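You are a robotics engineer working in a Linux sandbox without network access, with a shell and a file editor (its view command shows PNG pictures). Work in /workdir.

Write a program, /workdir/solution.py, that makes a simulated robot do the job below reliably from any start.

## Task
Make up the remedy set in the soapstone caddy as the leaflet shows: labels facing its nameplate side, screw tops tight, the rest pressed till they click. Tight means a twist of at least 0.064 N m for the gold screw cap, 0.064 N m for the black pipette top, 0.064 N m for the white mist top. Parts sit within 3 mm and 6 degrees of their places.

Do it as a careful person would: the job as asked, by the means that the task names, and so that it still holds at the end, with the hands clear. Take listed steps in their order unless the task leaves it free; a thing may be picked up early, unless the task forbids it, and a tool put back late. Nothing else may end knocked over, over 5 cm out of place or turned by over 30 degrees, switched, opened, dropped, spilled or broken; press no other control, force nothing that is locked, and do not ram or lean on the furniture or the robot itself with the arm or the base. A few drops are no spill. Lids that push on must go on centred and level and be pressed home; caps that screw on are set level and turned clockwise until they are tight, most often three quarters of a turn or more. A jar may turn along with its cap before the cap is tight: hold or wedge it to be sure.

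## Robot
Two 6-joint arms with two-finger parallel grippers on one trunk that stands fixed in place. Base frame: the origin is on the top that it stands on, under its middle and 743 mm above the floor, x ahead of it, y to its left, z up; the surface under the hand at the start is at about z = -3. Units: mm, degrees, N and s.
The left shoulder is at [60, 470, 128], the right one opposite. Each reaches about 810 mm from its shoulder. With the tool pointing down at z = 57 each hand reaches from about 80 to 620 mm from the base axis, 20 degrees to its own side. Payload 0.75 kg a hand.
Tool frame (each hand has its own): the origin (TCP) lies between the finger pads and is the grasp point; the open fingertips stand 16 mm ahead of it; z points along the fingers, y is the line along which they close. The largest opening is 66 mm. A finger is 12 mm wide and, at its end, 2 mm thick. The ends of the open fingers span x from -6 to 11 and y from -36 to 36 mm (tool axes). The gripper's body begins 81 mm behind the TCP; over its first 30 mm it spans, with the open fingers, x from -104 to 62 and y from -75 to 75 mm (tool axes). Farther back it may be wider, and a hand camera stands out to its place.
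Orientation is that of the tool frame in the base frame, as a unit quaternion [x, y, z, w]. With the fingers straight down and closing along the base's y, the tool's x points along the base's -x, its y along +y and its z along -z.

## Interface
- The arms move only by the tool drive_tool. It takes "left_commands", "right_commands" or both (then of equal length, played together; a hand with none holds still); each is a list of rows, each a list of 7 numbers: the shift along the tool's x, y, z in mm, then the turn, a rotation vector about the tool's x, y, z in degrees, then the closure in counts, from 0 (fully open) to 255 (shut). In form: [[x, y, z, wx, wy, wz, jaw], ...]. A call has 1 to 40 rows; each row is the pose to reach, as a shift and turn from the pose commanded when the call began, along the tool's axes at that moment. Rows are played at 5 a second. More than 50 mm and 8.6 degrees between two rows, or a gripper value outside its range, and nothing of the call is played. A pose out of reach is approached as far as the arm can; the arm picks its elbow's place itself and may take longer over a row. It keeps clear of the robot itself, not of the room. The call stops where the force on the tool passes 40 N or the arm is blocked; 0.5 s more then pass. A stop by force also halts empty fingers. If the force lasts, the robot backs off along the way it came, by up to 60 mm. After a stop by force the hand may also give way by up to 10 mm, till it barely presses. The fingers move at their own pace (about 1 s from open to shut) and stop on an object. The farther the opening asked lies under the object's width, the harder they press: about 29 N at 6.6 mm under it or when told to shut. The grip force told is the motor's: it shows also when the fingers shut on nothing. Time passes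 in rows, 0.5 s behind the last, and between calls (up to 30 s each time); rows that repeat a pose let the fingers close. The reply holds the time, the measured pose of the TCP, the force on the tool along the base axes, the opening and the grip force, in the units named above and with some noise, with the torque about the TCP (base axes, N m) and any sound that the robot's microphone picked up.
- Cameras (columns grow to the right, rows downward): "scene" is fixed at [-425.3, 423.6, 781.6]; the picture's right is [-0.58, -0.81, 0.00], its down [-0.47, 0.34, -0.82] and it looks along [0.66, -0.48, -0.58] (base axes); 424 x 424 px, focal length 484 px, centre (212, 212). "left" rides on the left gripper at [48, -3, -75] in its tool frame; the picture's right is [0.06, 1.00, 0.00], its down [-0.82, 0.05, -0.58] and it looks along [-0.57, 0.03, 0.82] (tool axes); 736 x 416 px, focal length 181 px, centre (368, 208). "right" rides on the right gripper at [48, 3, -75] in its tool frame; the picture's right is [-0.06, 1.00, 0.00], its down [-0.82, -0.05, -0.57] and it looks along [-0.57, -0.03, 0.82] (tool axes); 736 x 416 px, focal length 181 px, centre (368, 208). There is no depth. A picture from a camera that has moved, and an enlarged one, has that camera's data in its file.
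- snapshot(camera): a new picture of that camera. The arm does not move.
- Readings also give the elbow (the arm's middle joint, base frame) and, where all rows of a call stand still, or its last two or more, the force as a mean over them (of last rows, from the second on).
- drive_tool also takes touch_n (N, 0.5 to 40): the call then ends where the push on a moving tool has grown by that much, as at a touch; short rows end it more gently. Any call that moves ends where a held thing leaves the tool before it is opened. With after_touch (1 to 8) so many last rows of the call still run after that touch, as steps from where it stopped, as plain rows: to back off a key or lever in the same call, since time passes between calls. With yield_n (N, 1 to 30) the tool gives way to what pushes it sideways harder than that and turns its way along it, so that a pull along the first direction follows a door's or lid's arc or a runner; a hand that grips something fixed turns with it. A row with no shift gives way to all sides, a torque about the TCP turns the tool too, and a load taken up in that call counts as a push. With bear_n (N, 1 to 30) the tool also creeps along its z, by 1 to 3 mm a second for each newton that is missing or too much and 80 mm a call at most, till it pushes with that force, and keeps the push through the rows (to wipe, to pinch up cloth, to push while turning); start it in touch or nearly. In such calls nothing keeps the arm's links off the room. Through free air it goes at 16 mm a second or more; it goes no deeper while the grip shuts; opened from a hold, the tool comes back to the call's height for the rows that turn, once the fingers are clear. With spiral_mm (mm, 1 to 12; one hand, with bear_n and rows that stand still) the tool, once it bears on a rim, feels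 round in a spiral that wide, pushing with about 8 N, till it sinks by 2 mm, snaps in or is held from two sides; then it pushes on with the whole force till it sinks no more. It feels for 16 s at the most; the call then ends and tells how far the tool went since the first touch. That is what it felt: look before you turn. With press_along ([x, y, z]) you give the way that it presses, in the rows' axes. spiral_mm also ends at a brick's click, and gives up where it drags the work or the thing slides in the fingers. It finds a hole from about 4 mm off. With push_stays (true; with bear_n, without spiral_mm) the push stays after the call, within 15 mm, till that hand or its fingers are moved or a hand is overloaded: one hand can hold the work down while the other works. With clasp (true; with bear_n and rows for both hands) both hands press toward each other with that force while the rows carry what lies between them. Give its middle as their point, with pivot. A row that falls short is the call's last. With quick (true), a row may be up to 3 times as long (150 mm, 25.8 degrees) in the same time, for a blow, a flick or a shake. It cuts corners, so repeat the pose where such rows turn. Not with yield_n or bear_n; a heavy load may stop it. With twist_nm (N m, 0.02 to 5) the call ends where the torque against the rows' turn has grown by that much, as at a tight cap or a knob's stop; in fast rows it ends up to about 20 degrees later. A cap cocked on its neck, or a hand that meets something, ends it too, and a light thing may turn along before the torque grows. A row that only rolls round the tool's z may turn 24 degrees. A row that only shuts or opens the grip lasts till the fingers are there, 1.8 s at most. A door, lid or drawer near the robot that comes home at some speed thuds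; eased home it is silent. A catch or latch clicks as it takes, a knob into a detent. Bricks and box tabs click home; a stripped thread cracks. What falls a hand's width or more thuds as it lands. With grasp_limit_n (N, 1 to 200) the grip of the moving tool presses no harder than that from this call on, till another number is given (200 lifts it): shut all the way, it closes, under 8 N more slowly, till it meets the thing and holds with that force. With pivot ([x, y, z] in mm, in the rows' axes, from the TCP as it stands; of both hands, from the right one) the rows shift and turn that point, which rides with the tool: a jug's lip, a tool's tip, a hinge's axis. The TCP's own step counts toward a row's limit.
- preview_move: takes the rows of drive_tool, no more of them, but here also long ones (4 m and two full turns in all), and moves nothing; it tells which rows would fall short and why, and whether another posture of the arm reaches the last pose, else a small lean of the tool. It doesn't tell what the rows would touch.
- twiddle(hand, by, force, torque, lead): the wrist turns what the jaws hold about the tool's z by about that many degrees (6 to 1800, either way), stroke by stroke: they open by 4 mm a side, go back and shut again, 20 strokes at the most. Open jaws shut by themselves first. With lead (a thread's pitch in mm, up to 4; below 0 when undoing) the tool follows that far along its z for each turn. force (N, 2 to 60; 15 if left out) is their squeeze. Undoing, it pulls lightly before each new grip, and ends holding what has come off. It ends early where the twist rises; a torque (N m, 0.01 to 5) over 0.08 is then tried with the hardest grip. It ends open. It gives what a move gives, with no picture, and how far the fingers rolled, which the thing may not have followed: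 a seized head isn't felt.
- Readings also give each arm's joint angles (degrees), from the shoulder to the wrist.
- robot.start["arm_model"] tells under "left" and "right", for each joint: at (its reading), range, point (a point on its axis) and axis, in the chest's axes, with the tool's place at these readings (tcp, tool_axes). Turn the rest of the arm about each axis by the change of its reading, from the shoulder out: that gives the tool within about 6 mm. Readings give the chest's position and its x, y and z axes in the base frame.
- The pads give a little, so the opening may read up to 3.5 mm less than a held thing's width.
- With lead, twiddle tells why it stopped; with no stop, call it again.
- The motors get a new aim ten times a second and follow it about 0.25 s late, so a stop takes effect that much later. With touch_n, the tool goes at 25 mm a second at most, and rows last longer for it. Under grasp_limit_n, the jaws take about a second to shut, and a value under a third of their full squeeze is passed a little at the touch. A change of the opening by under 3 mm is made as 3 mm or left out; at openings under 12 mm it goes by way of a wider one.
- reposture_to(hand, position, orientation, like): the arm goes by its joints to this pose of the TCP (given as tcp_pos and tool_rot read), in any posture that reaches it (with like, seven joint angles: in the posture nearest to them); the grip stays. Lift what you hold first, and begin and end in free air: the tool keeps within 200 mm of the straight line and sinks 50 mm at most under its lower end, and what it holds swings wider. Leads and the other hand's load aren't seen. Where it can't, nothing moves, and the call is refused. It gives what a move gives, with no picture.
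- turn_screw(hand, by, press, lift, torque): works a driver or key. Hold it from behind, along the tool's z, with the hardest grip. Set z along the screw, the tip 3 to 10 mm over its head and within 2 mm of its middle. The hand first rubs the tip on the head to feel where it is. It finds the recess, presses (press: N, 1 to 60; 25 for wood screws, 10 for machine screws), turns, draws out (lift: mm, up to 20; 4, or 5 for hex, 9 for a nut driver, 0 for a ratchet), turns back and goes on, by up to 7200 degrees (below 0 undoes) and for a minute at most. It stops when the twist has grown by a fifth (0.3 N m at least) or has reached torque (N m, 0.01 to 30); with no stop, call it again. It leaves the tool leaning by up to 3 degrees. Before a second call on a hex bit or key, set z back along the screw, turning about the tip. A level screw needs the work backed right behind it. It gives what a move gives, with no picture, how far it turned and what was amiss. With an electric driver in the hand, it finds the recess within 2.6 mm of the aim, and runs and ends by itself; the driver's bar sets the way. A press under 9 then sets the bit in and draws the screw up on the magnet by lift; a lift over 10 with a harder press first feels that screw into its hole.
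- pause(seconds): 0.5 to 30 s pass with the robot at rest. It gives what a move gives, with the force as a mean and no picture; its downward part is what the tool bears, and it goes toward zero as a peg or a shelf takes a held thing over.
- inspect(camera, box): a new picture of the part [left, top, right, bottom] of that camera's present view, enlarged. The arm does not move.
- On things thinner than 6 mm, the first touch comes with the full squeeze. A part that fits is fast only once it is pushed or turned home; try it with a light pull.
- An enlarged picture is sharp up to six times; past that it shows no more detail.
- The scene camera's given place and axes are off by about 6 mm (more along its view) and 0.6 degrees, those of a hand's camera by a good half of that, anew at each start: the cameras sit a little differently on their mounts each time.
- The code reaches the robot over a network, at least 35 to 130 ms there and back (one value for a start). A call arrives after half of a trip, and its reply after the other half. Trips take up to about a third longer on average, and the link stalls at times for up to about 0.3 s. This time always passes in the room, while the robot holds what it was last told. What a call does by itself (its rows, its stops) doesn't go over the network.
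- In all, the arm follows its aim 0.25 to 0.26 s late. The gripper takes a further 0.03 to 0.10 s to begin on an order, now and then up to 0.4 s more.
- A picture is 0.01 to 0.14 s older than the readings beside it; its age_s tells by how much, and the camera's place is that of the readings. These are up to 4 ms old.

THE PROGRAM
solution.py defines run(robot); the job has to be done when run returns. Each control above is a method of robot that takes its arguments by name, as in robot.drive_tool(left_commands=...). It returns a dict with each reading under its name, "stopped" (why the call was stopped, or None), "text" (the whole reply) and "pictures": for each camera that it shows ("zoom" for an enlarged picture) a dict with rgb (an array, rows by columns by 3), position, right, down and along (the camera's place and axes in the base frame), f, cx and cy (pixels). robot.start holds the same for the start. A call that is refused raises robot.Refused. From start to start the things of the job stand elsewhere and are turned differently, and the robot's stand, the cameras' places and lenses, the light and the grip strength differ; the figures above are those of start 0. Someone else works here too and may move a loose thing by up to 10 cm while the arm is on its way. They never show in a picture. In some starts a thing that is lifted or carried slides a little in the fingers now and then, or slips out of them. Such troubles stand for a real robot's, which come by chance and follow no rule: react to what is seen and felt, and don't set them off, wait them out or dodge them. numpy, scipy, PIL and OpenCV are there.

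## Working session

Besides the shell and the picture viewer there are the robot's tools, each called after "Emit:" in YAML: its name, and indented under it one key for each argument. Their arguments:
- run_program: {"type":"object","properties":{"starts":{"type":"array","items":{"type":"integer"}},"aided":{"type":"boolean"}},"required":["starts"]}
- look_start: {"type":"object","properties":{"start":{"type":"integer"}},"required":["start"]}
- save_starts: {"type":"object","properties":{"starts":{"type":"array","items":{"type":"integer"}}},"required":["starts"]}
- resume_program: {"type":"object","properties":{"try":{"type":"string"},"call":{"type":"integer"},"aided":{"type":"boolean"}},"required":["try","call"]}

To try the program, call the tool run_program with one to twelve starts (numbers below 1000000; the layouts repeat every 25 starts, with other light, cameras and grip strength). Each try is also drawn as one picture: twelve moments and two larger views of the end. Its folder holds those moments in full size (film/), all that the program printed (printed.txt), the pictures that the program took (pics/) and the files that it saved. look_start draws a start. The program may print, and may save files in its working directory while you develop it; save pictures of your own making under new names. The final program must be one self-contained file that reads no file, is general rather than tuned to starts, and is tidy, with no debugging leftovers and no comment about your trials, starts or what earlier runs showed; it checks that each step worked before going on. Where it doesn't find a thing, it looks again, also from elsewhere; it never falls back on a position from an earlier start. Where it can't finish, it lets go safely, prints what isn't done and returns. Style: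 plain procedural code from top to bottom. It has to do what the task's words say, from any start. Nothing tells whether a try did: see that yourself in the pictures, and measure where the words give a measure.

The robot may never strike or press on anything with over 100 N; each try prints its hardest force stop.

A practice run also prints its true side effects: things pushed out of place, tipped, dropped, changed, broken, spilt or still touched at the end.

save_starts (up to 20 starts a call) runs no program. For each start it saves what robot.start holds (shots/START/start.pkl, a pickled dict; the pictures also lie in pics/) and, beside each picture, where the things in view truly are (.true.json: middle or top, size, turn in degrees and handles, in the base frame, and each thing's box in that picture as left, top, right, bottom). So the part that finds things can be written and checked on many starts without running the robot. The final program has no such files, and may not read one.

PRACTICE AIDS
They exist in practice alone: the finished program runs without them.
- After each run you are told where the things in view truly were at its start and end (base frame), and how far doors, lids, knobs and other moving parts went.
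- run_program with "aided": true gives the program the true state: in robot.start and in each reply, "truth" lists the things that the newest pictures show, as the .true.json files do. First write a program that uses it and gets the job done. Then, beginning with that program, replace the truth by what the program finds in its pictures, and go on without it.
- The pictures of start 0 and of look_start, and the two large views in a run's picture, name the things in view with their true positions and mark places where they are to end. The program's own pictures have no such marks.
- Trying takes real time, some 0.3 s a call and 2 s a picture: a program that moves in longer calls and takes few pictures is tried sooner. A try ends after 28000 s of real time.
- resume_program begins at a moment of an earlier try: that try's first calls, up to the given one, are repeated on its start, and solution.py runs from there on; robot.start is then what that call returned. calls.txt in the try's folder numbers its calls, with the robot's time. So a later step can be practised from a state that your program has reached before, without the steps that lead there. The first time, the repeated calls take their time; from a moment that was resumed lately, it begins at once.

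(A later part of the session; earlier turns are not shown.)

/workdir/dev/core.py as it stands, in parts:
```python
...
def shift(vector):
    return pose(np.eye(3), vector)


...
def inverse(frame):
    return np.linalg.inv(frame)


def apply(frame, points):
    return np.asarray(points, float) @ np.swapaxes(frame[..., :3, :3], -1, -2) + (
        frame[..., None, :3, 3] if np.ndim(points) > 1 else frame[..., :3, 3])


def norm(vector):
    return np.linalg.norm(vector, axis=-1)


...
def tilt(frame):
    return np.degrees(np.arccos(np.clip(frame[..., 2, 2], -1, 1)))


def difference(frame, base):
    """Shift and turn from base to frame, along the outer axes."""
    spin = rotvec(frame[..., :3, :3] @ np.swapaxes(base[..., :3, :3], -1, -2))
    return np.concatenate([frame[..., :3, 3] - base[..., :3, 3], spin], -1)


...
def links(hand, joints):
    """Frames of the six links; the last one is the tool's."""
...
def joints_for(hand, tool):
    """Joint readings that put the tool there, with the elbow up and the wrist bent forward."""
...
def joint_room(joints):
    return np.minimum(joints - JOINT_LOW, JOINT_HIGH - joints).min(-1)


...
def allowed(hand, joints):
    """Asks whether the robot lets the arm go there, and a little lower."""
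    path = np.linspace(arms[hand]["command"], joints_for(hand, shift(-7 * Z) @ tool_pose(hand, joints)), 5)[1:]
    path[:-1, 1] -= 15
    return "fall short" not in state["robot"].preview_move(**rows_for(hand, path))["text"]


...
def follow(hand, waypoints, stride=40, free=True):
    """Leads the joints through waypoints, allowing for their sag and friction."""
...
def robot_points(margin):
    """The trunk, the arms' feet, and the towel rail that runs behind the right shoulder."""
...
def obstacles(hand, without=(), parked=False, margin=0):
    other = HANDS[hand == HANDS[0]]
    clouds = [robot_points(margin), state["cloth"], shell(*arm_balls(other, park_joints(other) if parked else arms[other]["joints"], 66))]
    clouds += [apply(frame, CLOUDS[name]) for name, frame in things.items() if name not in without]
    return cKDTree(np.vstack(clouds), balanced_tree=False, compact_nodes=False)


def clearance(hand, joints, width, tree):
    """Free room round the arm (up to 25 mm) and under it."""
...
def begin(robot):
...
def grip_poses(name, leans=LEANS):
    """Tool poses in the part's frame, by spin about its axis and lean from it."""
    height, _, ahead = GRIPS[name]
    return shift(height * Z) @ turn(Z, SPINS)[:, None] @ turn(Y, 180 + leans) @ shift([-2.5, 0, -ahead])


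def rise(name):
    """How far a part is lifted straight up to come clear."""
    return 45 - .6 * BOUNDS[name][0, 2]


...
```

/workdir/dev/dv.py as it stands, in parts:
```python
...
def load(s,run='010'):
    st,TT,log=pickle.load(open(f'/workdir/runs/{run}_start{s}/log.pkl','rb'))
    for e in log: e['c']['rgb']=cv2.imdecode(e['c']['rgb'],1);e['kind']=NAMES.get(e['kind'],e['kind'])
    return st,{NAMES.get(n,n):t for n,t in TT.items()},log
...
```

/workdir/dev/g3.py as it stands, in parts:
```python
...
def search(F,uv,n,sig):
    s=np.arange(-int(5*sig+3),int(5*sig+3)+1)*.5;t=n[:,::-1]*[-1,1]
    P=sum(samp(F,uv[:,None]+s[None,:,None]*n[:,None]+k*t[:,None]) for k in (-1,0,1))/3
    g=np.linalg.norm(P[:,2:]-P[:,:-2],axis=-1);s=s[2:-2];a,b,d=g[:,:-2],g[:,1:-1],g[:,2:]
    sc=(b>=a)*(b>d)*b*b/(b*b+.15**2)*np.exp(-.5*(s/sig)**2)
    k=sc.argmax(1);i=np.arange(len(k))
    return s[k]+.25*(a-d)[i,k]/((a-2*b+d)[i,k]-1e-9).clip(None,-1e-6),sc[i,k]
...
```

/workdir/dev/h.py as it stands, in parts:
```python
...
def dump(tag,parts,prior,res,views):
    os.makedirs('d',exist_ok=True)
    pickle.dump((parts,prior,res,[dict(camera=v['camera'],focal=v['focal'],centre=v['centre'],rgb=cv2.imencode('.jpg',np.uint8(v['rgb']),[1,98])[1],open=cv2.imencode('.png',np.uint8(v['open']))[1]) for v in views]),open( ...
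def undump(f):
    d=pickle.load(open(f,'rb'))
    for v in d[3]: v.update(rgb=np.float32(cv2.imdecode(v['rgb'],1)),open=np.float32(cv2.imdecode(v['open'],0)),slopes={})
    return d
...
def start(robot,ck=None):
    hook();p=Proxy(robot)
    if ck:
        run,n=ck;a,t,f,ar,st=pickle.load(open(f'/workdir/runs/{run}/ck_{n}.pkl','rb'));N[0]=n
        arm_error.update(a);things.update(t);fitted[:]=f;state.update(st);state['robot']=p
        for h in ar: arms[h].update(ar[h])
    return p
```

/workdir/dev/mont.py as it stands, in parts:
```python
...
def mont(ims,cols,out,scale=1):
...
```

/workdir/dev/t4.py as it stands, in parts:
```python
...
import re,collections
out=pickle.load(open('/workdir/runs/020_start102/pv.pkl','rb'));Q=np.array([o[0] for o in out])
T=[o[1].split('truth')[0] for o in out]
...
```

Emit:
run_program:
  starts: [100,101,103,104]
  aided: true

```text
start 100: the program ran to its end; ended at 1686 s after 1230 calls; force stops 0; side effects: none; picture: runs/028_start100/film.png
truly, at the start (base frame, mm): soapstone caddy middle [305.0, -83.0, 14.0], turned -90.0 degrees; blue square bottle middle [352.0, 285.0, 38.0], turned -92.0 degrees; green square bottle middle [378.0, 3.0, 30.0], turned 69.0 degrees; red square bottle middle [117.0, -126.0, 30.0], turned -32.0 degrees; open balm tin middle [270.0, 218.0, 17.0], turned -92.0 degrees; roller ball insert middle [206.0, -470.0, 4.0], turned -138.0 degrees; gold screw cap middle [202.0, -173.0, 9.0], turned 33.0 degrees; black pipette top middle [291.0, -421.0, 17.0], turned -84.0 degrees; white mist top middle [345.0, -363.0, 56.0], turned -90.0 degrees; red dust cap middle [192.0, -111.0, 10.0], turned 55.0 degrees; orange tin lid middle [537.0, -417.0, 3.0], turned 119.0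 degrees; bottle board middle [310.0, 216.0, 1.0], turned -92.0 degrees; leaflet middle [559.0, -119.0, 129.0], turned -76.0 degrees; cap holder middle [303.0, -363.0, 28.0], turned -90.0 degrees; purple cloth middle [533.0, 321.0, 15.0], its own corners [[562.0, 361.0, -1.0], [602.0, 238.0, -3.0], [521.0, 346.0, 37.0], [491.0, 421.0, -3.0]], 27% lying open
truly, at the end (base frame, mm): soapstone caddy middle [304.0, -83.0, 14.0], turned -90.0 degrees; blue square bottle middle [305.0, 13.0, 41.0], turned -93.0 degrees; green square bottle middle [305.0, -47.0, 41.0], turned -93.0 degrees; red square bottle middle [304.0, -108.0, 41.0], turned -90.0 degrees; open balm tin middle [304.0, -175.0, 37.0], turned 7.0 degrees; roller ball insert middle [206.0, -470.0, 4.0], turned -138.0 degrees; gold screw cap middle [305.0, 13.0, 78.0], turned 12.0 degrees; black pipette top middle [305.0, -47.0, 60.0], turned -9.0 degrees; white mist top middle [304.0, -108.0, 57.0], turned 117.0 degrees; red dust cap middle [304.0, -108.0, 91.0], turned -74.0 degrees; orange tin lid middle [304.0, -175.0, 46.0], turned -167.0 degrees; yellow t-shirt middle [306.0, 462.0, 31.0], its own corners (two of the hem, then the upper outer ends) [[245.0, 460.0, -2.0], [303.0, 465.0, -2.0], [339.0, 369.0, -2.0], [263.0, 533.0, -2.0]], the middle of its top edge [389.0, 448.0, -2.0], 19% lying open; cap holder middle [303.0, -363.0, 28.0], turned -90.0 degrees; bottle board middle [310.0, 216.0, 1.0], turned -92.0 degrees; purple cloth middle [533.0, 321.0, 15.0], its own corners [[562.0, 361.0, -1.0], [602.0, 238.0, -3.0], [521.0, 346.0, 37.0], [491.0, 421.0, -3.0]], 27% lying open

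start 101: the program ran to its end; ended at 1470 s after 1013 calls; force stops 0; side effects: none; picture: runs/028_start101/film.png
truly, at the start (base frame, mm): soapstone caddy middle [321.0, -105.0, 14.0], turned -92.0 degrees; blue square bottle middle [395.0, 239.0, 38.0], turned -92.0 degrees; green square bottle middle [515.0, 189.0, 30.0], turned -135.0 degrees; red square bottle middle [318.0, 239.0, 38.0], turned 161.0 degrees; open balm tin middle [313.0, 171.0, 17.0], turned -92.0 degrees; roller ball insert middle [340.0, -530.0, 4.0], turned -100.0 degrees; gold screw cap middle [545.0, -493.0, 9.0], turned -54.0 degrees; black pipette top middle [440.0, -217.0, 13.0], turned -158.0 degrees; white mist top middle [398.0, -374.0, 56.0], turned -90.0 degrees; red dust cap middle [361.0, -484.0, 18.0], turned -96.0 degrees; orange tin lid middle [300.0, -410.0, 11.0], turned -136.0 degrees; yellow t-shirt middle [349.0, 451.0, 31.0], its own corners (two of the hem, then the upper outer ends) [[288.0, 448.0, -2.0], [345.0, 454.0, -2.0], [383.0, 358.0, -2.0], [305.0, 521.0, -2.0]], the middle of its top edge [432.0, 437.0, -2.0], 19% lying open; purple cloth middle [577.0, 312.0, 15.0], its own corners [[607.0, 352.0, -1.0], [647.0, 230.0, -3.0], [565.0, 336.0, 37.0], [535.0, 412.0, -3.0]], 27% lying open; cap holder middle [356.0, -375.0, 28.0], turned -90.0 degrees; bottle board middle [353.0, 170.0, 1.0], turned -92.0 degrees
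truly, at the end (base frame, mm): soapstone caddy middle [321.0, -105.0, 14.0], turned -92.0 degrees; blue square bottle middle [324.0, -9.0, 41.0], turned -94.0 degrees; green square bottle middle [322.0, -69.0, 41.0], turned -94.0 degrees; red square bottle middle [320.0, -129.0, 41.0], turned -93.0 degrees; open balm tin middle [319.0, -197.0, 37.0], turned -34.0 degrees; gold screw cap middle [324.0, -9.0, 78.0], turned 11.0 degrees; black pipette top middle [322.0, -69.0, 60.0], turned 11.0 degrees; white mist top middle [320.0, -129.0, 58.0], turned 24.0 degrees; red dust cap middle [320.0, -129.0, 91.0], turned 3.0 degrees; orange tin lid middle [319.0, -197.0, 46.0], turned 29.0 degrees; yellow t-shirt middle [349.0, 451.0, 31.0], its own corners (two of the hem, then the upper outer ends) [[288.0, 448.0, -2.0], [345.0, 454.0, -2.0], [383.0, 358.0, -2.0], [305.0, 521.0, -2.0]], the middle of its top edge [432.0, 437.0, -2.0], 19% lying open; cap holder middle [355.0, -375.0, 28.0], turned -90.0 degrees; bottle board middle [353.0, 170.0, 1.0], turned -92.0 degrees; purple cloth middle [577.0, 312.0, 15.0], its own corners [[607.0, 352.0, -1.0], [647.0, 230.0, -3.0], [565.0, 336.0, 37.0], [535.0, 412.0, -3.0]], 27% lying open

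start 103: the program ran to its end; ended at 1610 s after 1027 calls; force stops 0; side effects: none; picture: runs/028_start103/film.png
truly, at the start (base frame, mm): soapstone caddy middle [371.0, -3.0, 16.0], turned -88.0 degrees; blue square bottle middle [375.0, 343.0, 40.0], turned -82.0 degrees; green square bottle middle [368.0, 197.0, 40.0], turned 50.0 degrees; red square bottle middle [478.0, 241.0, 14.0], turned 162.0 degrees; open balm tin middle [306.0, 262.0, 19.0], turned -82.0 degrees; roller ball insert middle [249.0, -352.0, 6.0], turned 174.0 degrees; gold screw cap middle [218.0, -52.0, 11.0], turned 99.0 degrees; black pipette top middle [287.0, -156.0, 11.0], turned -108.0 degrees; white mist top middle [408.0, -305.0, 58.0], turned -87.0 degrees; red dust cap middle [340.0, -207.0, 20.0], turned -129.0 degrees; orange tin lid middle [469.0, -492.0, 5.0], turned -128.0 degrees; bottle board middle [346.0, 268.0, 3.0], turned -82.0 degrees; cap holder middle [366.0, -307.0, 30.0], turned -87.0 degrees; leaflet middle [596.0, -16.0, 131.0], turned -86.0 degrees; purple cloth middle [558.0, 389.0, 17.0], its own corners [[586.0, 430.0, 1.0], [632.0, 309.0, -1.0], [545.0, 412.0, 39.0], [511.0, 486.0, -1.0]], 27% lying open
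truly, at the end (base frame, mm): soapstone caddy middle [371.0, -3.0, 16.0], turned -88.0 degrees; blue square bottle middle [367.0, 93.0, 43.0], turned -90.0 degrees; green square bottle middle [369.0, 33.0, 43.0], turned -90.0 degrees; red square bottle middle [478.0, 241.0, 14.0], turned 162.0 degrees; open balm tin middle [374.0, -95.0, 39.0], turned 106.0 degrees; roller ball insert middle [367.0, 93.0, 80.0], turned -90.0 degrees; gold screw cap middle [367.0, 93.0, 80.0], turned 18.0 degrees; black pipette top middle [369.0, 33.0, 62.0], turned -1.0 degrees; white mist top middle [408.0, -305.0, 58.0], turned -87.0 degrees; red dust cap middle [340.0, -207.0, 20.0], turned -129.0 degrees; orange tin lid middle [374.0, -95.0, 48.0], turned -161.0 degrees; yellow t-shirt middle [324.0, 517.0, 33.0], its own corners (two of the hem, then the upper outer ends) [[263.0, 511.0, 0.0], [320.0, 520.0, 0.0], [362.0, 426.0, 0.0], [277.0, 585.0, 0.0]], the middle of its top edge [408.0, 507.0, 0.0], 19% lying open; cap holder middle [366.0, -307.0, 30.0], turned -87.0 degrees; bottle board middle [346.0, 268.0, 3.0], turned -82.0 degrees; purple cloth middle [558.0, 389.0, 17.0], its own corners [[586.0, 430.0, 1.0], [632.0, 309.0, -1.0], [545.0, 412.0, 39.0], [511.0, 486.0, -1.0]], 27% lying open

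start 104: the program ran to its end; ended at 1551 s after 1170 calls; force stops 0; side effects: none; picture: runs/028_start104/film.png
truly, at the start (base frame, mm): soapstone caddy middle [366.0, -79.0, 10.0], turned -82.0 degrees; blue square bottle middle [390.0, 295.0, 34.0], turned -79.0 degrees; green square bottle middle [420.0, 358.0, 26.0], turned -74.0 degrees; red square bottle middle [444.0, 72.0, 8.0], turned -77.0 degrees; open balm tin middle [324.0, 211.0, 13.0], turned -79.0 degrees; roller ball insert middle [259.0, -193.0, 1.0], turned 130.0 degrees; gold screw cap middle [153.0, -116.0, 5.0], turned 57.0 degrees; black pipette top middle [460.0, -486.0, 5.0], turned -141.0 degrees; white mist top middle [408.0, -344.0, 52.0], turned -87.0 degrees; red dust cap middle [255.0, -509.0, 6.0], turned 153.0 degrees; orange tin lid middle [250.0, -113.0, -1.0], turned 149.0 degrees; bottle board middle [364.0, 219.0, -3.0], turned -79.0 degrees; cap holder middle [366.0, -347.0, 24.0], turned -87.0 degrees; leaflet middle [614.0, -53.0, 126.0], turned -96.0 degrees; purple cloth middle [568.0, 338.0, 11.0], its own corners [[597.0, 378.0, -5.0], [640.0, 257.0, -6.0], [556.0, 362.0, 33.0], [524.0, 437.0, -7.0]], 27% lying open; yellow t-shirt middle [338.0, 473.0, 27.0], its own corners (two of the hem, then the upper outer ends) [[277.0, 469.0, -5.0], [334.0, 476.0, -6.0], [374.0, 380.0, -6.0], [293.0, 542.0, -6.0]], the middle of its top edge [421.0, 460.0, -6.0], 19% lying open
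truly, at the end (base frame, mm): soapstone caddy middle [366.0, -80.0, 10.0], turned -82.0 degrees; blue square bottle middle [353.0, 15.0, 37.0], turned -84.0 degrees; green square bottle middle [361.0, -44.0, 37.0], turned -84.0 degrees; red square bottle middle [370.0, -103.0, 37.0], turned -83.0 degrees; open balm tin middle [379.0, -171.0, 33.0], turned 136.0 degrees; roller ball insert middle [353.0, 15.0, 74.0], turned 172.0 degrees; gold screw cap middle [353.0, 15.0, 74.0], turned -84.0 degrees; black pipette top middle [361.0, -44.0, 56.0], turned -9.0 degrees; white mist top middle [370.0, -103.0, 54.0], turned 80.0 degrees; red dust cap middle [370.0, -103.0, 87.0], turned 128.0 degrees; orange tin lid middle [379.0, -171.0, 42.0], turned -3.0 degrees; yellow t-shirt middle [338.0, 473.0, 27.0], its own corners (two of the hem, then the upper outer ends) [[277.0, 469.0, -5.0], [334.0, 476.0, -6.0], [374.0, 380.0, -6.0], [293.0, 542.0, -6.0]], the middle of its top edge [421.0, 460.0, -6.0], 19% lying open; cap holder middle [366.0, -347.0, 24.0], turned -87.0 degrees; bottle board middle [364.0, 218.0, -3.0], turned -79.0 degrees; purple cloth middle [568.0, 338.0, 11.0], its own corners [[597.0, 378.0, -5.0], [640.0, 257.0, -6.0], [556.0, 362.0, 33.0], [524.0, 437.0, -7.0]], 27% lying open
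```

```bash
cd /workdir; sort -k2 -n /tmp/mon.txt | tail -2; cat > dev/sum.sh <<'E'
#!/bin/bash
# summary of a run's logs
for d in /workdir/runs/$1_start*; do echo "== $(basename $d) $(grep -c 'FINAL.*True' $d/log.txt)/10 $(grep INSTALLED $d/log.txt | tail -1 | sed 's/.*cpu/cpu/') plans $(grep -c ' plan ' $d/log.txt)"; grep -h "PRINT With\|CRASH\|CAL False\|SEAT.*None \[\|reply" $d/log.txt | grep -v "'heard': 'snap'" | cut -c1-150 | awk '{k=$0; sub(/^[0-9]+/,"",k); if(c[k]++<2) print}' | head -${2:-8}; done
E
chmod +x dev/sum.sh; dev/sum.sh 028 12; grep -h "SEAT\|SCREW\|bear\|snap" runs/028_start104/log.txt | cut -c1-150
```

```text
04:31:14 1484 18 3.17
04:30:44 1491 18 0.82
== 028_start100 9/10 cpu 85 plans 12
273   reply drive_tool {'stopped': 'stopped in row 6 (right hand): the held thing left the tool; the commanded pose is now the measured one'}
273 PRINT With the tin: stopped in row 6 (right hand): the held thing left the tool; the commanded pose is now the measured one
356   reply drive_tool {'right hand out of reach, approached as far as the arm can': "row 10 (row 10: the arm would meet the robot's body; short by 8.
356 PRINT With the roller: row 10 (row 10: the arm would meet the robot's body; short by 8.0 mm and 8.0 degrees)
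385   reply drive_tool {'right hand out of reach, approached as far as the arm can': "row 17 (row 17: the arm would meet the robot's body; short by 13
385 PRINT With the roller: row 17 (row 17: the arm would meet the robot's body; short by 13.0 mm and 0.0 degrees)
401   reply drive_tool {'right hand out of reach, approached as far as the arm can': "row 12 (row 12: the arm would meet the robot's body; short by 3.
401 PRINT With the roller: row 12 (row 12: the arm would meet the robot's body; short by 3.0 mm and 4.0 degrees)
417   reply drive_tool {'right hand out of reach, approached as far as the arm can': "row 12 (row 12: the arm would meet the robot's body; short by 6.
417 PRINT With the roller: row 12 (row 12: the arm would meet the robot's body; short by 6.0 mm and 9.0 degrees)
433   reply drive_tool {'right hand out of reach, approached as far as the arm can': "row 12 (row 12: the arm would meet the robot's body; short by 7.
433 PRINT With the roller: row 12 (row 12: the arm would meet the robot's body; short by 7.0 mm and 9.0 degrees)
== 028_start101 10/10 cpu 72 plans 14
== 028_start103 7/10 cpu 127 plans 8
182 PRINT With the red bottle: there is no room to grip the red bottle
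207 PRINT With the red bottle: there is no room to grip the red bottle
== 028_start104 10/10 cpu 79 plans 14
449 PRINT With the gold cap: the gold cap is no longer where it was
141 SEAT blue bottle -0.1 [ 0.7 -0.4 -0.1 -0.  -0.4 -0.3] true (array([-94.9,   0.2,  27. ]), 0.0, 0)
198 SEAT green bottle -0.3 [-0.7  0.3 -0.3 -0.2 -0.   1.6] true (array([-36.3,   0.1,  27. ]), 0.0, 0)
233 SEAT red bottle 0.1 [ 0.6 -0.2  0.1  0.2 -0.3 -0.4] true (array([25.3,  0.5, 27. ]), 0.0, 0)
293 SEAT tin 0.1 [ 0.3  0.2  0.1 -0.1  0.3  4.3] true (array([92.1,  1.2, 23. ]), -142.0, 0)
405 SEAT roller 1.9 [-0.  -0.2  1.9 -0.6 -1.3 -0.2] true (array([-94.9,   0.2,  66. ]), -103.0, 0)
424   bear 3 None [-0.   0.  -0.1] [7.7, -11.9, 14.9]
425   bear 6 None [-0.3  0.5 -0.1] [-6.8, 8.5, 7.5]
426   bear 9 None [ 0.1  0.8 -0.7] [10.4, -14.7, 20.9]
427   bear 12 None [ 0.   1.2 -0.7] [-0.8, 0.9, 16.6]
428   bear 15 None [-0.1  1.2 -0.7] [1.1, -2.2, 19.5]
429   reply drive_tool {'heard': 'snap'}
429   bear 18 None [-0.7  1.5 -1.4] [-8.3, 14.2, 16.2]
436 SEAT roller 0.1 [ 0.3  0.4  0.1  0.7 -1.6 -0.4] true (array([-94.9,   0.2,  64. ]), -103.0, 0)
577 SEAT gold cap 4.6 [-0.4  0.3  4.6  0.1  0.1 -1.5] true (array([-94.9,   0.2,  68. ]), -180.0, 0)
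639 SCREW gold cap False 55 8 3 2 5 7 5 6 6 4 7 5 2 med 0.06
645 SEAT gold cap 1.6 [-0.7  0.6  1.6  0.1 -0.   0.8] true (array([-95.9,   0.3,  66. ]), -150.0, 0)
689 SCREW gold cap True 91 6 4 8 6 6 4 6 12 12 12 17 31 med 0.06
695 SEAT gold cap -0.1 [-0.7  0.5 -0.1  0.  -0.   3.4] true (array([-95.9,   0.3,  64. ]), -2.0, 0)
764 SEAT pipette 4.5 [0.1 0.  4.5 0.1 0.3 1. ] true (array([-36.3,   0.1,  51. ]), -105.0, 0)
827 SCREW pipette False 54 7 2 4 1 7 8 2 5 4 5 8 5 med 0.06
833 SEAT pipette 1.9 [ 0.3 -0.5  1.9 -0.3  0.2 -0.9] true (array([-35.4,  -0.1,  48. ]), -69.0, 0)
878 SCREW pipette True 91 9 6 3 8 6 8 7 7 15 13 14 28 med 0.06
884 SEAT pipette 0.0 [ 0.6 -0.4  0.   0.1  0.3  1. ] true (array([-36.3,   0.1,  46. ]), 73.0, 0)
943 SEAT mist top 4.0 [0.1 0.4 4.  0.  0.1 5.9] true (array([23.3,  0.8, 48. ]), -16.0, 0)
1013 SCREW mist top False 55 9 7 5 9 5 5 4 3 6 7 4 4 med 0.05
1019 SEAT mist top 1.2 [-0.5  0.2  1.2  0.2  0.   2.5] true (array([23.2, -0.2, 45. ]), 13.0, 0)
1063 SCREW mist top True 92 2 2 4 3 2 8 11 15 16 14 20 37 med 0.05
1069 SEAT mist top -0.5 [-0.5  0.4 -0.5  0.1  0.1 -2.8] true (array([23.3,  0.8, 44. ]), 162.0, 0)
1104 SEAT dust cap 1.3 [ 0.5  0.3  1.3  0.4 -0.6 -3. ] true (array([23.3,  0.8, 79. ]), -150.0, 0)
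1110   bear 3 None [-0.  -0.  -0.2] [8.7, 10.0, 16.7]
1111   bear 6 None [-0.2 -0.1 -0.2] [7.9, 11.4, 19.1]
1112   bear 9 None [-0.4 -0.3 -0.3] [2.7, 3.3, 15.4]
1113   reply drive_tool {'heard': 'snap'}
1113   bear 12 None [-1.2 -0.8 -1.2] [-2.1, -1.8, 14.6]
1120 SEAT dust cap 0.1 [ 0.4  0.2  0.1  0.3 -1.  -0.4] true (array([23.3,  0.8, 77. ]), -150.0, 0)
1151 SEAT lid 1.3 [ 0.4 -0.7  1.3  0.  -0.8  0. ] true (array([92.1,  1.2, 33. ]), 79.0, 0)
1157   bear 3 None [ 0.  0. -0.] [0.4, 1.3, 9.1]
1158   bear 6 None [-0.1 -0.1 -0.1] [-0.1, -0.4, 10.0]
1159   bear 9 None [-0.3 -0.2 -0.2] [-2.5, -2.0, 13.8]
1160   bear 12 None [-0.5 -0.3 -0.4] [0.1, -0.4, 17.2]
1161   reply drive_tool {'heard': 'snap'}
1161   bear 15 None [-0.5  0.1 -1.1] [10.2, 9.2, 22.3]
1168 SEAT lid 0.0 [-0.1 -0.8  0.  -0.  -0.6  2.7] true (array([91.9,  0.2, 32. ]), 79.0, 0)
```

```bash
cd /workdir; free -m | head -2; awk '$1>=245 && $1<=460' runs/028_start100/log.txt | grep -v "fit height" | cut -c1-170 | head -70; echo; awk '$1>=436 && $1<=480' runs/028_start104/log.txt | cut -c1-150
```

```text
               total        used        free      shared  buff/cache   available
Mem:            3984         349        3462          13         406        3635
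245   fit approach 0.60 [ 0.2  0.3 -0.  -0.3  0.2  0. ]
249   settle [-0.39 -0.65  0.39] [ 0.3 -0.2 -0.6]
250   jaw 0 49.0 32.4 [272.9 216.9  33.8] t179.7
253   lower [ 0.  -0.1  2.3  0.   0.1  0.1] [-0.5, -2.6, 7.5]
254   jaw 63.6 63.7 0.1 [127.4  46.1  25.5] t179.7
261   refine ['tin'] 0.61 [125.   44.1  10.7] t0.2 true ([124.0, 46.0, 9.0], -114.0, 0)
262 plan tin right direct [ 303. -177.   26.] leans 0.0 0.0
265   fit approach 0.65 [ 0.6  1.9 -0.9  0.1  0.2 -0.1]
270   settle [-0.27  0.42 -0.36] [0.2 0.1 0. ]
271   jaw 0 49.0 33.1 [127.8  45.8  24. ] t179.5
273   reply drive_tool {'stopped': 'stopped in row 6 (right hand): the held thing left the tool; the commanded pose is now the measured one'}
273 PRINT With the tin: stopped in row 6 (right hand): the held thing left the tool; the commanded pose is now the measured one
284   fit find_caddy 0.62 [ 0.1  0.1  0.  -0.1 -0.2  0. ]
319   find tin [190.3   5.7  -0.6] t2.0
326   refine ['tin'] 0.60 [191.1   5.   10.5] t0.1 true ([190.0, 7.0, 9.0], -111.0, 0)
327 plan tin right direct [ 303. -178.   27.] leans 0.0 0.0
330   fit approach 0.61 [ 0.5  1.2 -0.7  0.2 -0.  -0.1]
333   settle [-0.65  0.05  0.69] [ 0.1 -0.2  0.1]
334   jaw 0 48.6 32.2 [192.7   3.9  25.5] t179.6
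337   fit sight_caddy 0.63 [-0.4  0.9  0.   0.2 -0.1  0.1]
339   fit measure_hold 0.69 [-0.1  0.  -0.  -0.  -0.  -0. ]
339   fit measure_hold 0.69 [-0.1  0.   0.  -0.  -0.  -0.1]
341   settle [ 0.08 -0.13  0.69] [-0.1  0.  -0.1]
342   lower [-0.5 -0.8 -0.  -0.  -0.1 -0.1] [2.9, 1.7, 6.6]
343   lower [-0.1  0.4  2.9  0.3 -0.1 -0. ] [-1.5, -2.3, 9.1]
344   jaw 63.6 63.7 0.0 [ 303.6 -174.5   54.2] t179.2
351 SEAT tin 0.2 [-0.6  0.5  0.2 -0.2  0.3  1.1] true (array([91., -1., 23.]), 96.0, 0)
351 INSTALLED tin True cpu 47
351 CHECKPOINT roller
356   reply drive_tool {'right hand out of reach, approached as far as the arm can': "row 10 (row 10: the arm would meet the robot's body; short by 8.0 mm and 8.0 degrees
356 PRINT With the roller: row 10 (row 10: the arm would meet the robot's body; short by 8.0 mm and 8.0 degrees)
367   fit find_caddy 0.62 [ 0.1  0.  -0.2 -0.  -0.1  0. ]
373   refine ['roller'] 0.62 [ 200.3 -470.9    5.6] t88.8 true ([206.0, -470.0, 4.0], -138.0, 90)
374   not allowed [-31.  -9. 153.  22.  57.  -4.]
375   not allowed [  7. -29. 162.  -9.  42.  59.]
376   not allowed [ 15. -31. 163. -16.  42.  71.]
377   not allowed [   9.  -29.  162.   -9.   43. -119.]
378   not allowed [  1. -26. 160.  -2.  44.  48.]
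379   not allowed [   3.  -27.  160.   -3.   44. -130.]
380   not allowed [  -3.  -24.  158.    2.   47. -139.]
381   not allowed [ -4. -23. 157.   2.  46.  40.]
382   not allowed [  -7.  -20.  156.    6.   49. -146.]
383   not allowed [ -9. -19. 155.   6.  49.  33.]
384 plan roller right direct [306.  10.  67.] leans 44.0 45.0
385   reply drive_tool {'right hand out of reach, approached as far as the arm can': "row 17 (row 17: the arm would meet the robot's body; short by 13.0 mm and 0.0 degree
385 PRINT With the roller: row 17 (row 17: the arm would meet the robot's body; short by 13.0 mm and 0.0 degrees)
396   fit find_caddy 0.63 [ 0.1 -0.  -0.2  0.  -0.1  0. ]
401   reply drive_tool {'right hand out of reach, approached as far as the arm can': "row 12 (row 12: the arm would meet the robot's body; short by 3.0 mm and 4.0 degrees
401 PRINT With the roller: row 12 (row 12: the arm would meet the robot's body; short by 3.0 mm and 4.0 degrees)
412   fit find_caddy 0.61 [ 0.   0.  -0.1 -0.  -0.   0. ]
417   reply drive_tool {'right hand out of reach, approached as far as the arm can': "row 12 (row 12: the arm would meet the robot's body; short by 6.0 mm and 9.0 degrees
417 PRINT With the roller: row 12 (row 12: the arm would meet the robot's body; short by 6.0 mm and 9.0 degrees)
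428   fit find_caddy 0.61 [ 0.1  0.  -0.1  0.  -0.1  0. ]
433   reply drive_tool {'right hand out of reach, approached as far as the arm can': "row 12 (row 12: the arm would meet the robot's body; short by 7.0 mm and 9.0 degrees
433 PRINT With the roller: row 12 (row 12: the arm would meet the robot's body; short by 7.0 mm and 9.0 degrees)
444   fit find_caddy 0.60 [ 0.1  0.  -0.1  0.  -0.1 -0. ]
449   reply drive_tool {'right hand out of reach, approached as far as the arm can': "row 12 (row 12: the arm would meet the robot's body; short by 7.0 mm and 10.0 degree
449 PRINT With the roller: row 12 (row 12: the arm would meet the robot's body; short by 7.0 mm and 10.0 degrees)
460   fit find_caddy 0.62 [ 0.1 -0.1 -0.3  0.1 -0.1 -0. ]

436   fit height_over_seat 0.68 [ 0.5  0.5  0.6 -0.3 -0.3 -0.1]
436   fit height_over_seat 0.65 [ 0.4 -0.8  0.7 -0.2 -0.3 -0. ]
436   fit height_over_seat 0.59 [ 0.3  0.4 -1.4  0.7 -1.6 -0.4]
436 SEAT roller 0.1 [ 0.3  0.4  0.1  0.7 -1.6 -0.4] true (array([-94.9,   0.2,  64. ]), -103.0, 0)
436 INSTALLED roller True cpu 52
436 CHECKPOINT gold cap
441   not allowed [117.  13. 124. -51.  67. -20.]
442   not allowed [114.  14. 118. -48.  69.   4.]
445   refine ['gold cap'] 0.63 [ 150.9 -117.9    4.6] t89.6 true ([153.0, -116.0, 5.0], 57.0, 90)
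446 plan gold cap left direct [352.  13.  57.] leans 40.0 50.0
449   fit approach 0.01 [ 1.7 -0.8  0.  -0.   0.  -0.3]
449 PRINT With the gold cap: the gold cap is no longer where it was
460   fit find_caddy 0.56 [-0.   0.  -0.4  0.1  0.1 -0. ]
466   refine ['gold cap'] 0.03 [ 149.5 -112.2   22.8] t89.9 true ([195.0, -198.0, 5.0], -171.0, 90)
475   find gold cap [ 196.7 -218.9    2.7] t96.3
```

View /workdir/runs/028_start103/film.png

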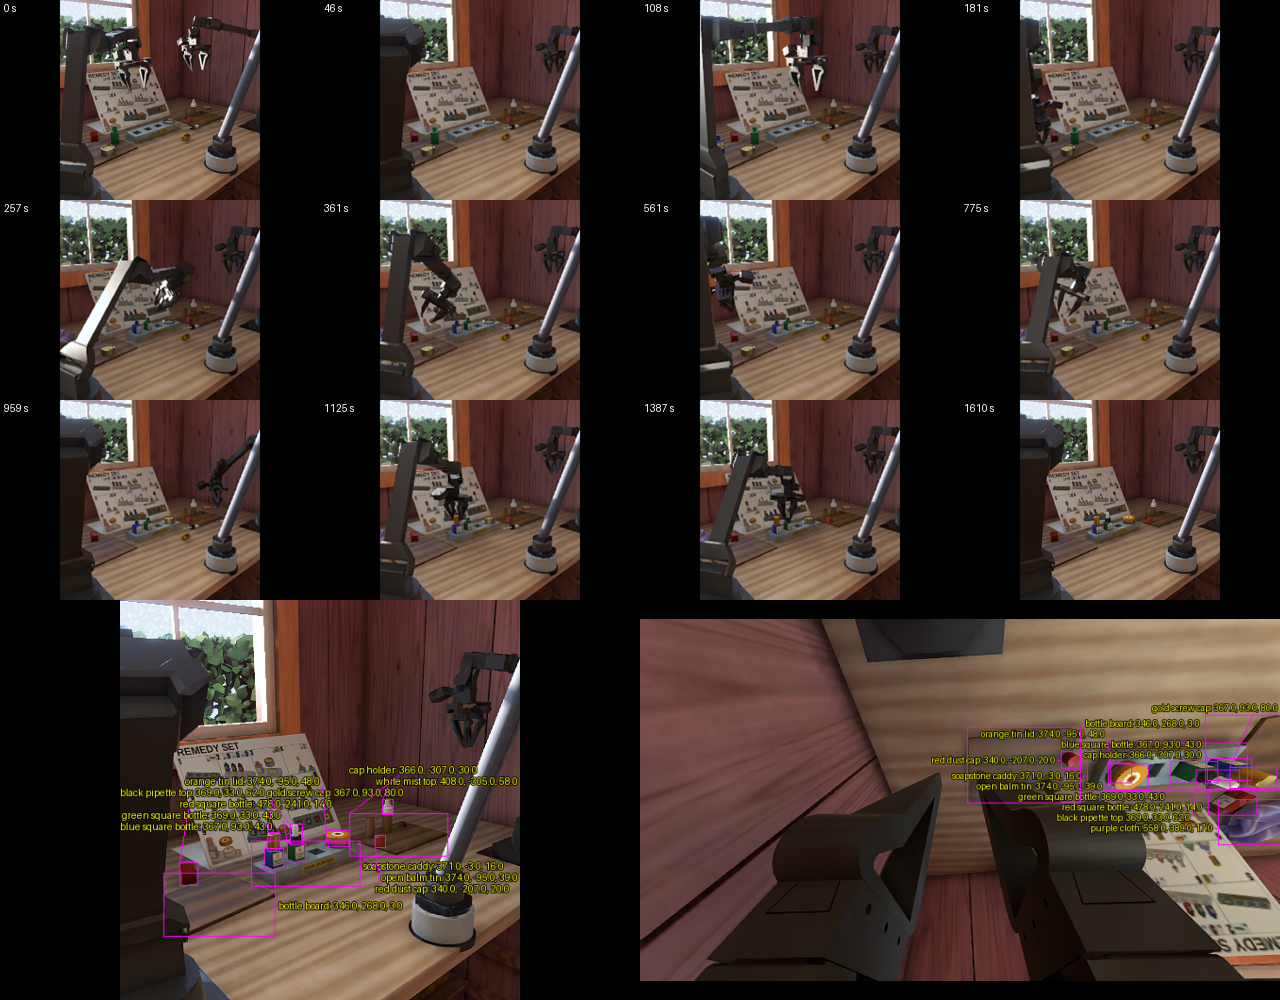

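```bash
cd /workdir/dev; cat pl2.py; grep -h "red bottle" ../runs/028_start103/log.txt | head -4 | cut -c1-150; ls ../runs/028_start103/ | grep ck | head -4; cat > q1.py <<'E'
from h import *
import glob
def restore(run,n):
    ck=max(int(f.split('_')[-1][:-4]) for f in glob.glob(f'/workdir/runs/{run}/ck_*.pkl') if int(f.split('_')[-1][:-4])<=n)
    a,t,f,ar,st=pickle.load(open(f'/workdir/runs/{run}/ck_{ck}.pkl','rb'))
    arm_error.update(a);things.clear();things.update(t);fitted[:]=f;state.update(st)
    for h in ar: arms[h].update(ar[h])
    g=glob.glob(f'/workdir/runs/{run}/d/{n:04d}_refine.pkl')
    if g: d=undump(g[0]);things.update(d[2]);return d[3]
if __name__=='__main__':
    run,n,name=sys.argv[1],int(sys.argv[2]),sys.argv[3]
    restore(run,n);print(things[name].round(2))
    for hand in HANDS:
        tree=obstacles(hand,[name],parked=True);tools=things[name]@grip_poses(name)
        for i,s in enumerate(SPINS):
            if name in BOTTLES and s%90: continue
            for j,l in enumerate(LEANS):
                t=tools[i,j]
                if 180-tilt(t)>68 or abs(t[2,1])>.3 or l%15: continue
                q=joints_for(hand,shift(np.outer([0,.4,1],rise(name)*Z))@t)
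                if joint_room(q).min()>-5: print(hand,s,l,'lean %.0f'%(180-tilt(t)),joint_room(q).min().round(),np.min(clearance(hand,q,GRIPS[name][1]+6,tree),1).round(1))
E
python3 q1.py 028_start103 182 'red bottle'
```

```text
from h import *
import h
h.LOG[0]=sys.stdout
class R: start=None;Refused=None
start(R,(sys.argv[1],int(sys.argv[2])));n=sys.argv[3]
st=things[n];st=standing(*st[:3,3],heading(st[:3,2]))@turn(Y,tilt(st));g=grip_poses(n);print(P(st),state['table'])
for hand in HANDS:
  tree=obstacles(hand,[n],True)
  for T in (st,seat(n)):
    c=awkwardness(hand,T@g,n,tree);print(hand,{int(l):int(v) for l,v in zip(LEANS,c.min(0)) if v<1e9})
    if T is st and hand=='right':
        q=joints_for(hand,T@g[0,::2]);print(LEANS[::2],joint_room(q).round(),*[a.round(1) for a in clearance(hand,q,opening(n),tree)],sep='\n')
102   find red bottle [454.9 246.1  14.8] t88.9
169 CHECKPOINT red bottle
176   refine ['red bottle'] 0.59 [485.9 235.8  16.2] t90.1 true ([478.0, 241.0, 14.0], 162.0, 90)
182   refine ['red bottle'] 0.60 [485.9 235.7  16. ] t90.1 true ([478.0, 241.0, 14.0], 162.0, 90)
ck_102.pkl
ck_140.pkl
ck_169.pkl
ck_495.pkl
[[ -0.     0.33   0.94 454.22]
 [ -0.01   0.94  -0.33 246.66]
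 [ -1.    -0.01  -0.    16.03]
 [  0.     0.     0.     1.  ]]
left 0 -135 lean 45 -3.0 [-14.4   5. ]
left 0 -120 lean 30 10.0 [-15.    4.4]
left 0 -105 lean 15 33.0 [-16.2   4.4]
left 0 -90 lean 0 33.0 [-16.7   4.9]
left 0 -75 lean 15 18.0 [-4.2  4.5]
left 180 75 lean 15 -0.0 [4.2 4.4]
left 180 90 lean 0 1.0 [-4.3  4.9]
left 180 105 lean 15 4.0 [-14.5   4.5]
left 180 120 lean 30 9.0 [-15.3   4.7]
left 180 135 lean 45 -3.0 [-14.1  -1.1]
```

```bash
cd /workdir/dev; cat > q2.py <<'E'
from q1 import *
def plan_png(out,extra=None):
    im=np.full((700,1300,3),255,np.uint8)
    def put(P,col,r=1):
        for p in P: cv2.circle(im,(int(650-p[1]),int(700-p[0])),int(r),col,-1 if r<4 else 1)
    for p in sorted(state['cloth'].tolist(),key=lambda p:p[2]): put([p],(0,int(255-2*p[2]),255),3)
    for n,T in things.items(): put(apply(T,EDGES[n][0][::3]),(60,60,60))
    put(robot_points(0)[::9],(200,150,150))
    if extra is not None:
        for c,r in zip(*extra): put([c],(255,0,0),r)
    return im
if __name__=='__main__':
    ims=[]
    for run in ('028_start103','028_start100','028_start101','028_start104'):
        restore(run,min(int(f.split('_')[-1][:-4]) for f in glob.glob(f'/workdir/runs/{run}/ck_*.pkl')));ims.append(plan_png(0))
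    mont(ims,2,'/tmp/a.png',.5)
E
python3 q2.py
```

```text
(no output)
```

View /tmp/a.png

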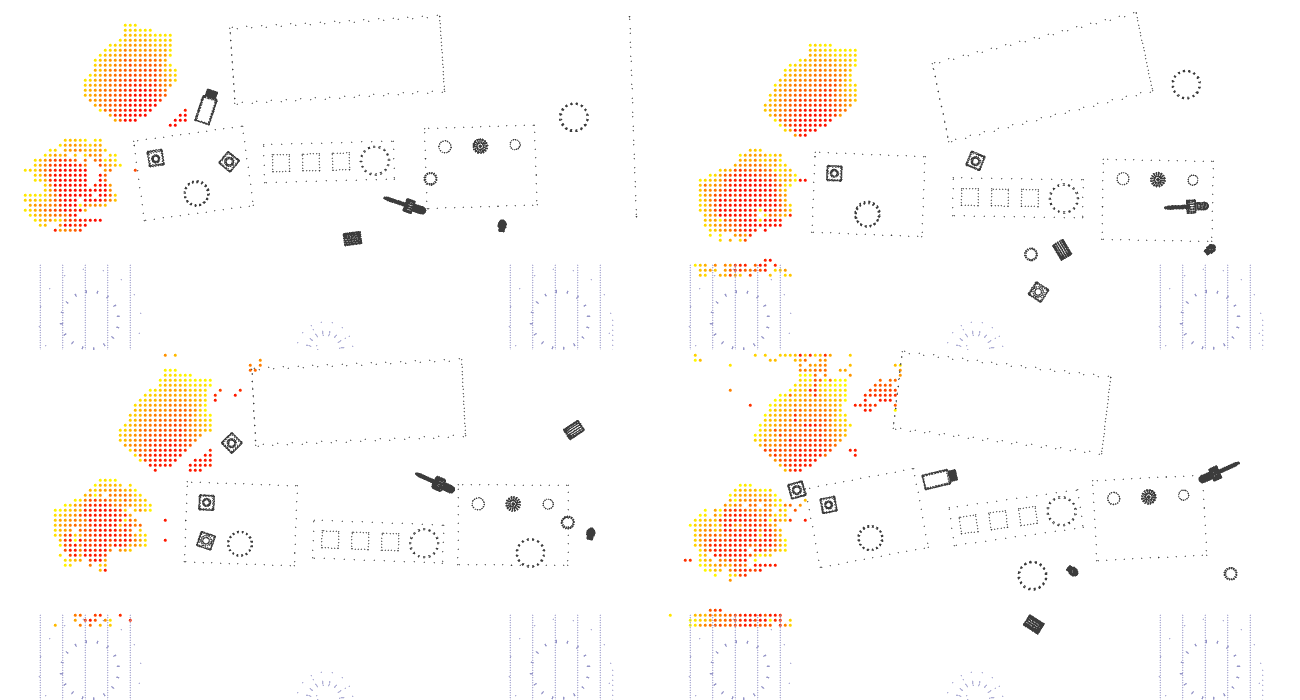

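```bash
cd /workdir/dev; cat ../runs/020_start102/printed.txt | cut -c1-600; python3 - <<'E'
from h import *
o=pickle.load(open('/workdir/runs/020_start102/pv.pkl','rb'))
import collections,re
c=collections.Counter(re.sub(r'[-\d.]+','#',t) for q,t in o)
for t,n in c.most_common(6): print(n,t[:420].replace('\n',' | '))
print([t for q,t in o if 'fall short' in t][0])
E
sed -n '355,357p;384,386p' ../runs/028_start100/calls.txt
```

```text
108.4275450706482 {'stopped': None, 'every row is in reach': '', 'truth': [{'name': 'soapstone caddy', 'centre': [299.0, -76.0, 12.0], 'size': [260.0, 76.0, 34.0], 'yaw': -71.0, 'tilt': 0, 'foot_top_z': [-5.0, 29.0]}, {'name': 'blue square bottle', 'centre': [350.0, 281.0, 36.0], 'size': [30.0, 30.0, 67.0], 'yaw': -91.0, 'tilt': 0, 'foot_top_z': [3.0, 70.0]}, {'name': 'green square bottle', 'centre': [312.0, 127.0, 36.0], 'size': [30.0, 30.0, 67.0], 'yaw': -105.0, 'tilt': 0, 'foot_top_z': [3.0, 70.0]}, {'name': 'red square bottle', 'centre': [269.0, 271.0, 36.0], 'size': [30.0, 30.0, 67.0], 'y
719 every row is in reach
102 right hand would fall short: row # (row #: the arm would meet the robot's body; short by # mm and # degrees; no clear posture reaches the last pose from here; it does with the tool turned by [#, #, #] degrees about the base axes)
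46 right hand would fall short: row # (row #: the arm would meet the robot's body; short by # mm and # degrees; no clear posture reaches the last pose from here)
5 right hand would fall short: row #, # (row #: the arm would meet the robot's body; short by # mm and # degrees; another posture of the arm reaches the last pose)
4 right hand would fall short: row #, #, # (row #: the arm would meet the robot's body; short by # mm and # degrees; another posture of the arm reaches the last pose)
3 right hand would fall short: row # (row #: joint # at its end (# is at the shoulder); short by # mm and # degrees; another posture of the arm reaches the last pose)
right hand would fall short: row 4 (row 4: the arm would meet the robot's body; short by 19.0 mm and 9.0 degrees; no clear posture reaches the last pose from here; it does with the tool turned by [-9.0, 28.0, 4.0] degrees about the base axes)
355 536.8 s preview_move
356 539.4 s drive_tool
357 541.5 s drive_tool
384 565.6 s preview_move
385 569.6 s drive_tool
386 571.9 s drive_tool
```

```bash
cd /workdir/dev; cp ../solution.py /tmp/full.py; cat > ../solution.py <<'E'
import sys; sys.path.insert(0,'/workdir/dev')
from h import *
import re
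def run(robot):
    raw=robot;robot=start(robot);c=core
    c.begin(robot);rng=np.random.default_rng(0);out=[];t0=time.time()
    tree=cKDTree(robot_points(0));things['wall']=shift([0,-900,0])
    for j1 in (0,45,90):
      q0=np.array([j1,-10,110,0,80,0.]);c.follow('right',[q0]);T0=links('right',arms['right']['command'])[5];n=0
      while n<900:
        q=rng.uniform([j1-25,-45,115,-70,14,-170],[j1+25,30,168,70,120,170])
        room,fl=clearance('right',q,36,tree)
        if room<0 or fl<0: continue
        rep=raw.preview_move(right_commands=[[*difference(inverse(T0)@links('right',x)[5],np.eye(4)).tolist(),115] for x in [np.r_[q0[:5],q[5]/2],np.r_[q0[:3],q[3:]],q]]);n+=1
        out.append((q,rep['text']))
    pickle.dump(out,open('pv.pkl','wb'))
E
```

```text
(no output)
```

Emit:
run_program:
  starts: [102]
  aided: true

```text
start 102: the program ran to its end; ended at 133 s after 2705 calls; force stops 0; side effects: none; picture: runs/029_start102/film.png
truly, at the start (base frame, mm): soapstone caddy middle [299.0, -76.0, 12.0], turned -71.0 degrees; blue square bottle middle [350.0, 281.0, 36.0], turned -91.0 degrees; green square bottle middle [312.0, 127.0, 36.0], turned -105.0 degrees; red square bottle middle [269.0, 271.0, 36.0], turned 57.0 degrees; open balm tin middle [268.0, 213.0, 15.0], turned -91.0 degrees; roller ball insert middle [164.0, -346.0, 2.0], turned -104.0 degrees; gold screw cap middle [271.0, -262.0, 15.0], turned -161.0 degrees; black pipette top middle [244.0, -511.0, 11.0], turned -129.0 degrees; white mist top middle [313.0, -352.0, 54.0], turned -94.0 degrees; red dust cap middle [497.0, -345.0, 8.0], turned 61.0 degrees; orange tin lid middle [64.0, -172.0, 1.0], turned -31.0 degrees; leaflet middle [529.0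, -45.0, 127.0], turned -97.0 degrees; bottle board middle [308.0, 212.0, -1.0], turned -91.0 degrees; cap holder middle [271.0, -349.0, 26.0], turned -94.0 degrees; purple cloth middle [540.0, 321.0, 13.0], its own corners [[572.0, 358.0, -3.0], [604.0, 234.0, -5.0], [530.0, 346.0, 35.0], [505.0, 423.0, -5.0]], 27% lying open; yellow t-shirt middle [322.0, 475.0, 29.0], its own corners (two of the hem, then the upper outer ends) [[261.0, 476.0, -4.0], [319.0, 478.0, -4.0], [350.0, 380.0, -4.0], [283.0, 548.0, -4.0]], the middle of its top edge [404.0, 455.0, -4.0], 19% lying open
truly, at the end (base frame, mm): soapstone caddy middle [299.0, -76.0, 12.0], turned -71.0 degrees; blue square bottle middle [350.0, 281.0, 36.0], turned -91.0 degrees; green square bottle middle [312.0, 127.0, 36.0], turned -105.0 degrees; red square bottle middle [269.0, 271.0, 36.0], turned 57.0 degrees; open balm tin middle [268.0, 213.0, 15.0], turned -91.0 degrees; roller ball insert middle [164.0, -346.0, 2.0], turned -104.0 degrees; gold screw cap middle [271.0, -262.0, 15.0], turned -161.0 degrees; white mist top middle [313.0, -352.0, 54.0], turned -94.0 degrees; red dust cap middle [497.0, -345.0, 8.0], turned 61.0 degrees; orange tin lid middle [64.0, -172.0, 1.0], turned -31.0 degrees; yellow t-shirt middle [322.0, 475.0, 29.0], its own corners (two of the hem, then the upper outer ends) [[261.0, 476.0, -4.0], [319.0, 478.0, -4.0], [350.0, 380.0, -4.0], [283.0, 548.0, -4.0]], the middle of its top edge [404.0, 455.0, -4.0], 19% lying open; cap holder middle [271.0, -349.0, 26.0], turned -94.0 degrees; bottle board middle [308.0, 212.0, -1.0], turned -91.0 degrees; purple cloth middle [540.0, 321.0, 13.0], its own corners [[572.0, 358.0, -3.0], [604.0, 234.0, -5.0], [530.0, 346.0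, 35.0], [505.0, 423.0, -5.0]], 27% lying open
```

```bash
cd /workdir/dev; cp /tmp/full.py ../solution.py; cat > q3.py <<'E'
from h import *
import re
o=pickle.load(open('/workdir/runs/029_start102/pv.pkl','rb'))
Q=np.array([q for q,t in o]);rows=[re.search(r'short: row ([\d, ]+)',t) for q,t in o]
B=np.array([bool(r and '3' in r[1] and 'body' in t) for r,(q,t) in zip(rows,o)]);print(B.mean(),np.mean(['at its end' in t for q,t in o]))
things['wall']=shift([0,-900,0])
for m in (0,22,35):
    room=clearance('right',Q,36,cKDTree(robot_points(m)))[0]
    print(m,[(a,int(B[(room>a)&(room<=a+6.01)].sum()),int(((room>a)&(room<=a+6.01)).sum())) for a in (-18,-12,-6,0,6,12,18,24)])
# best single sphere pair tool-vs-base that explains failures without false alarms
T=links('right',Q)[5];left=B.copy()
G=np.mgrid[-120:81:10,-90:91:15,-220:21:10].reshape(3,-1).T
Pp=apply(T,G)-SHOULDER['right']*[1,1,0];R=np.float32(norm(Pp[...,:2]));H=np.float32(Pp[...,2])
for it in range(7):
    best=(0,)
    for z in range(0,260,15):
        D=np.hypot(R,H-z);lim=D[~B].min(0);cnt=(D[left]<lim).sum(0);k=cnt.argmax()
        if cnt[k]>best[0]: best=(cnt[k],z,G[k],lim[k],D[:,k]<lim[k])
    print(best[:4],left.sum());left&=~best[4]
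E
python3 q3.py
```

```text
0.12925925925925927 0.04037037037037037
0 [(-18, 0, 0), (-12, 0, 0), (-6, 0, 0), (0, 95, 235), (6, 61, 204), (12, 73, 211), (18, 51, 159), (24, 69, 1892)]
22 [(-18, 53, 66), (-12, 96, 117), (-6, 76, 111), (0, 38, 206), (6, 27, 196), (12, 23, 174), (18, 12, 153), (24, 15, 1666)]
35 [(-18, 124, 165), (-12, 88, 148), (-6, 48, 116), (0, 28, 214), (6, 7, 186), (12, 8, 175), (18, 4, 132), (24, 12, 1522)]
(np.int64(85), 90, array([  0,   0, -50]), np.float32(128.4714)) 349
(np.int64(41), 0, array([  0, -15, -10]), np.float32(146.66277)) 264
(np.int64(36), 15, array([ -20,  -15, -100]), np.float32(174.9198)) 223
(np.int64(31), 45, array([ 10,  30, -90]), np.float32(144.16016)) 187
(np.int64(18), 0, array([ 0, 45, 20]), np.float32(119.67233)) 156
(np.int64(16), 0, array([ -90,    0, -120]), np.float32(150.58177)) 138
(np.int64(8), 75, array([ 80, -75, -90]), np.float32(59.44846)) 122
```

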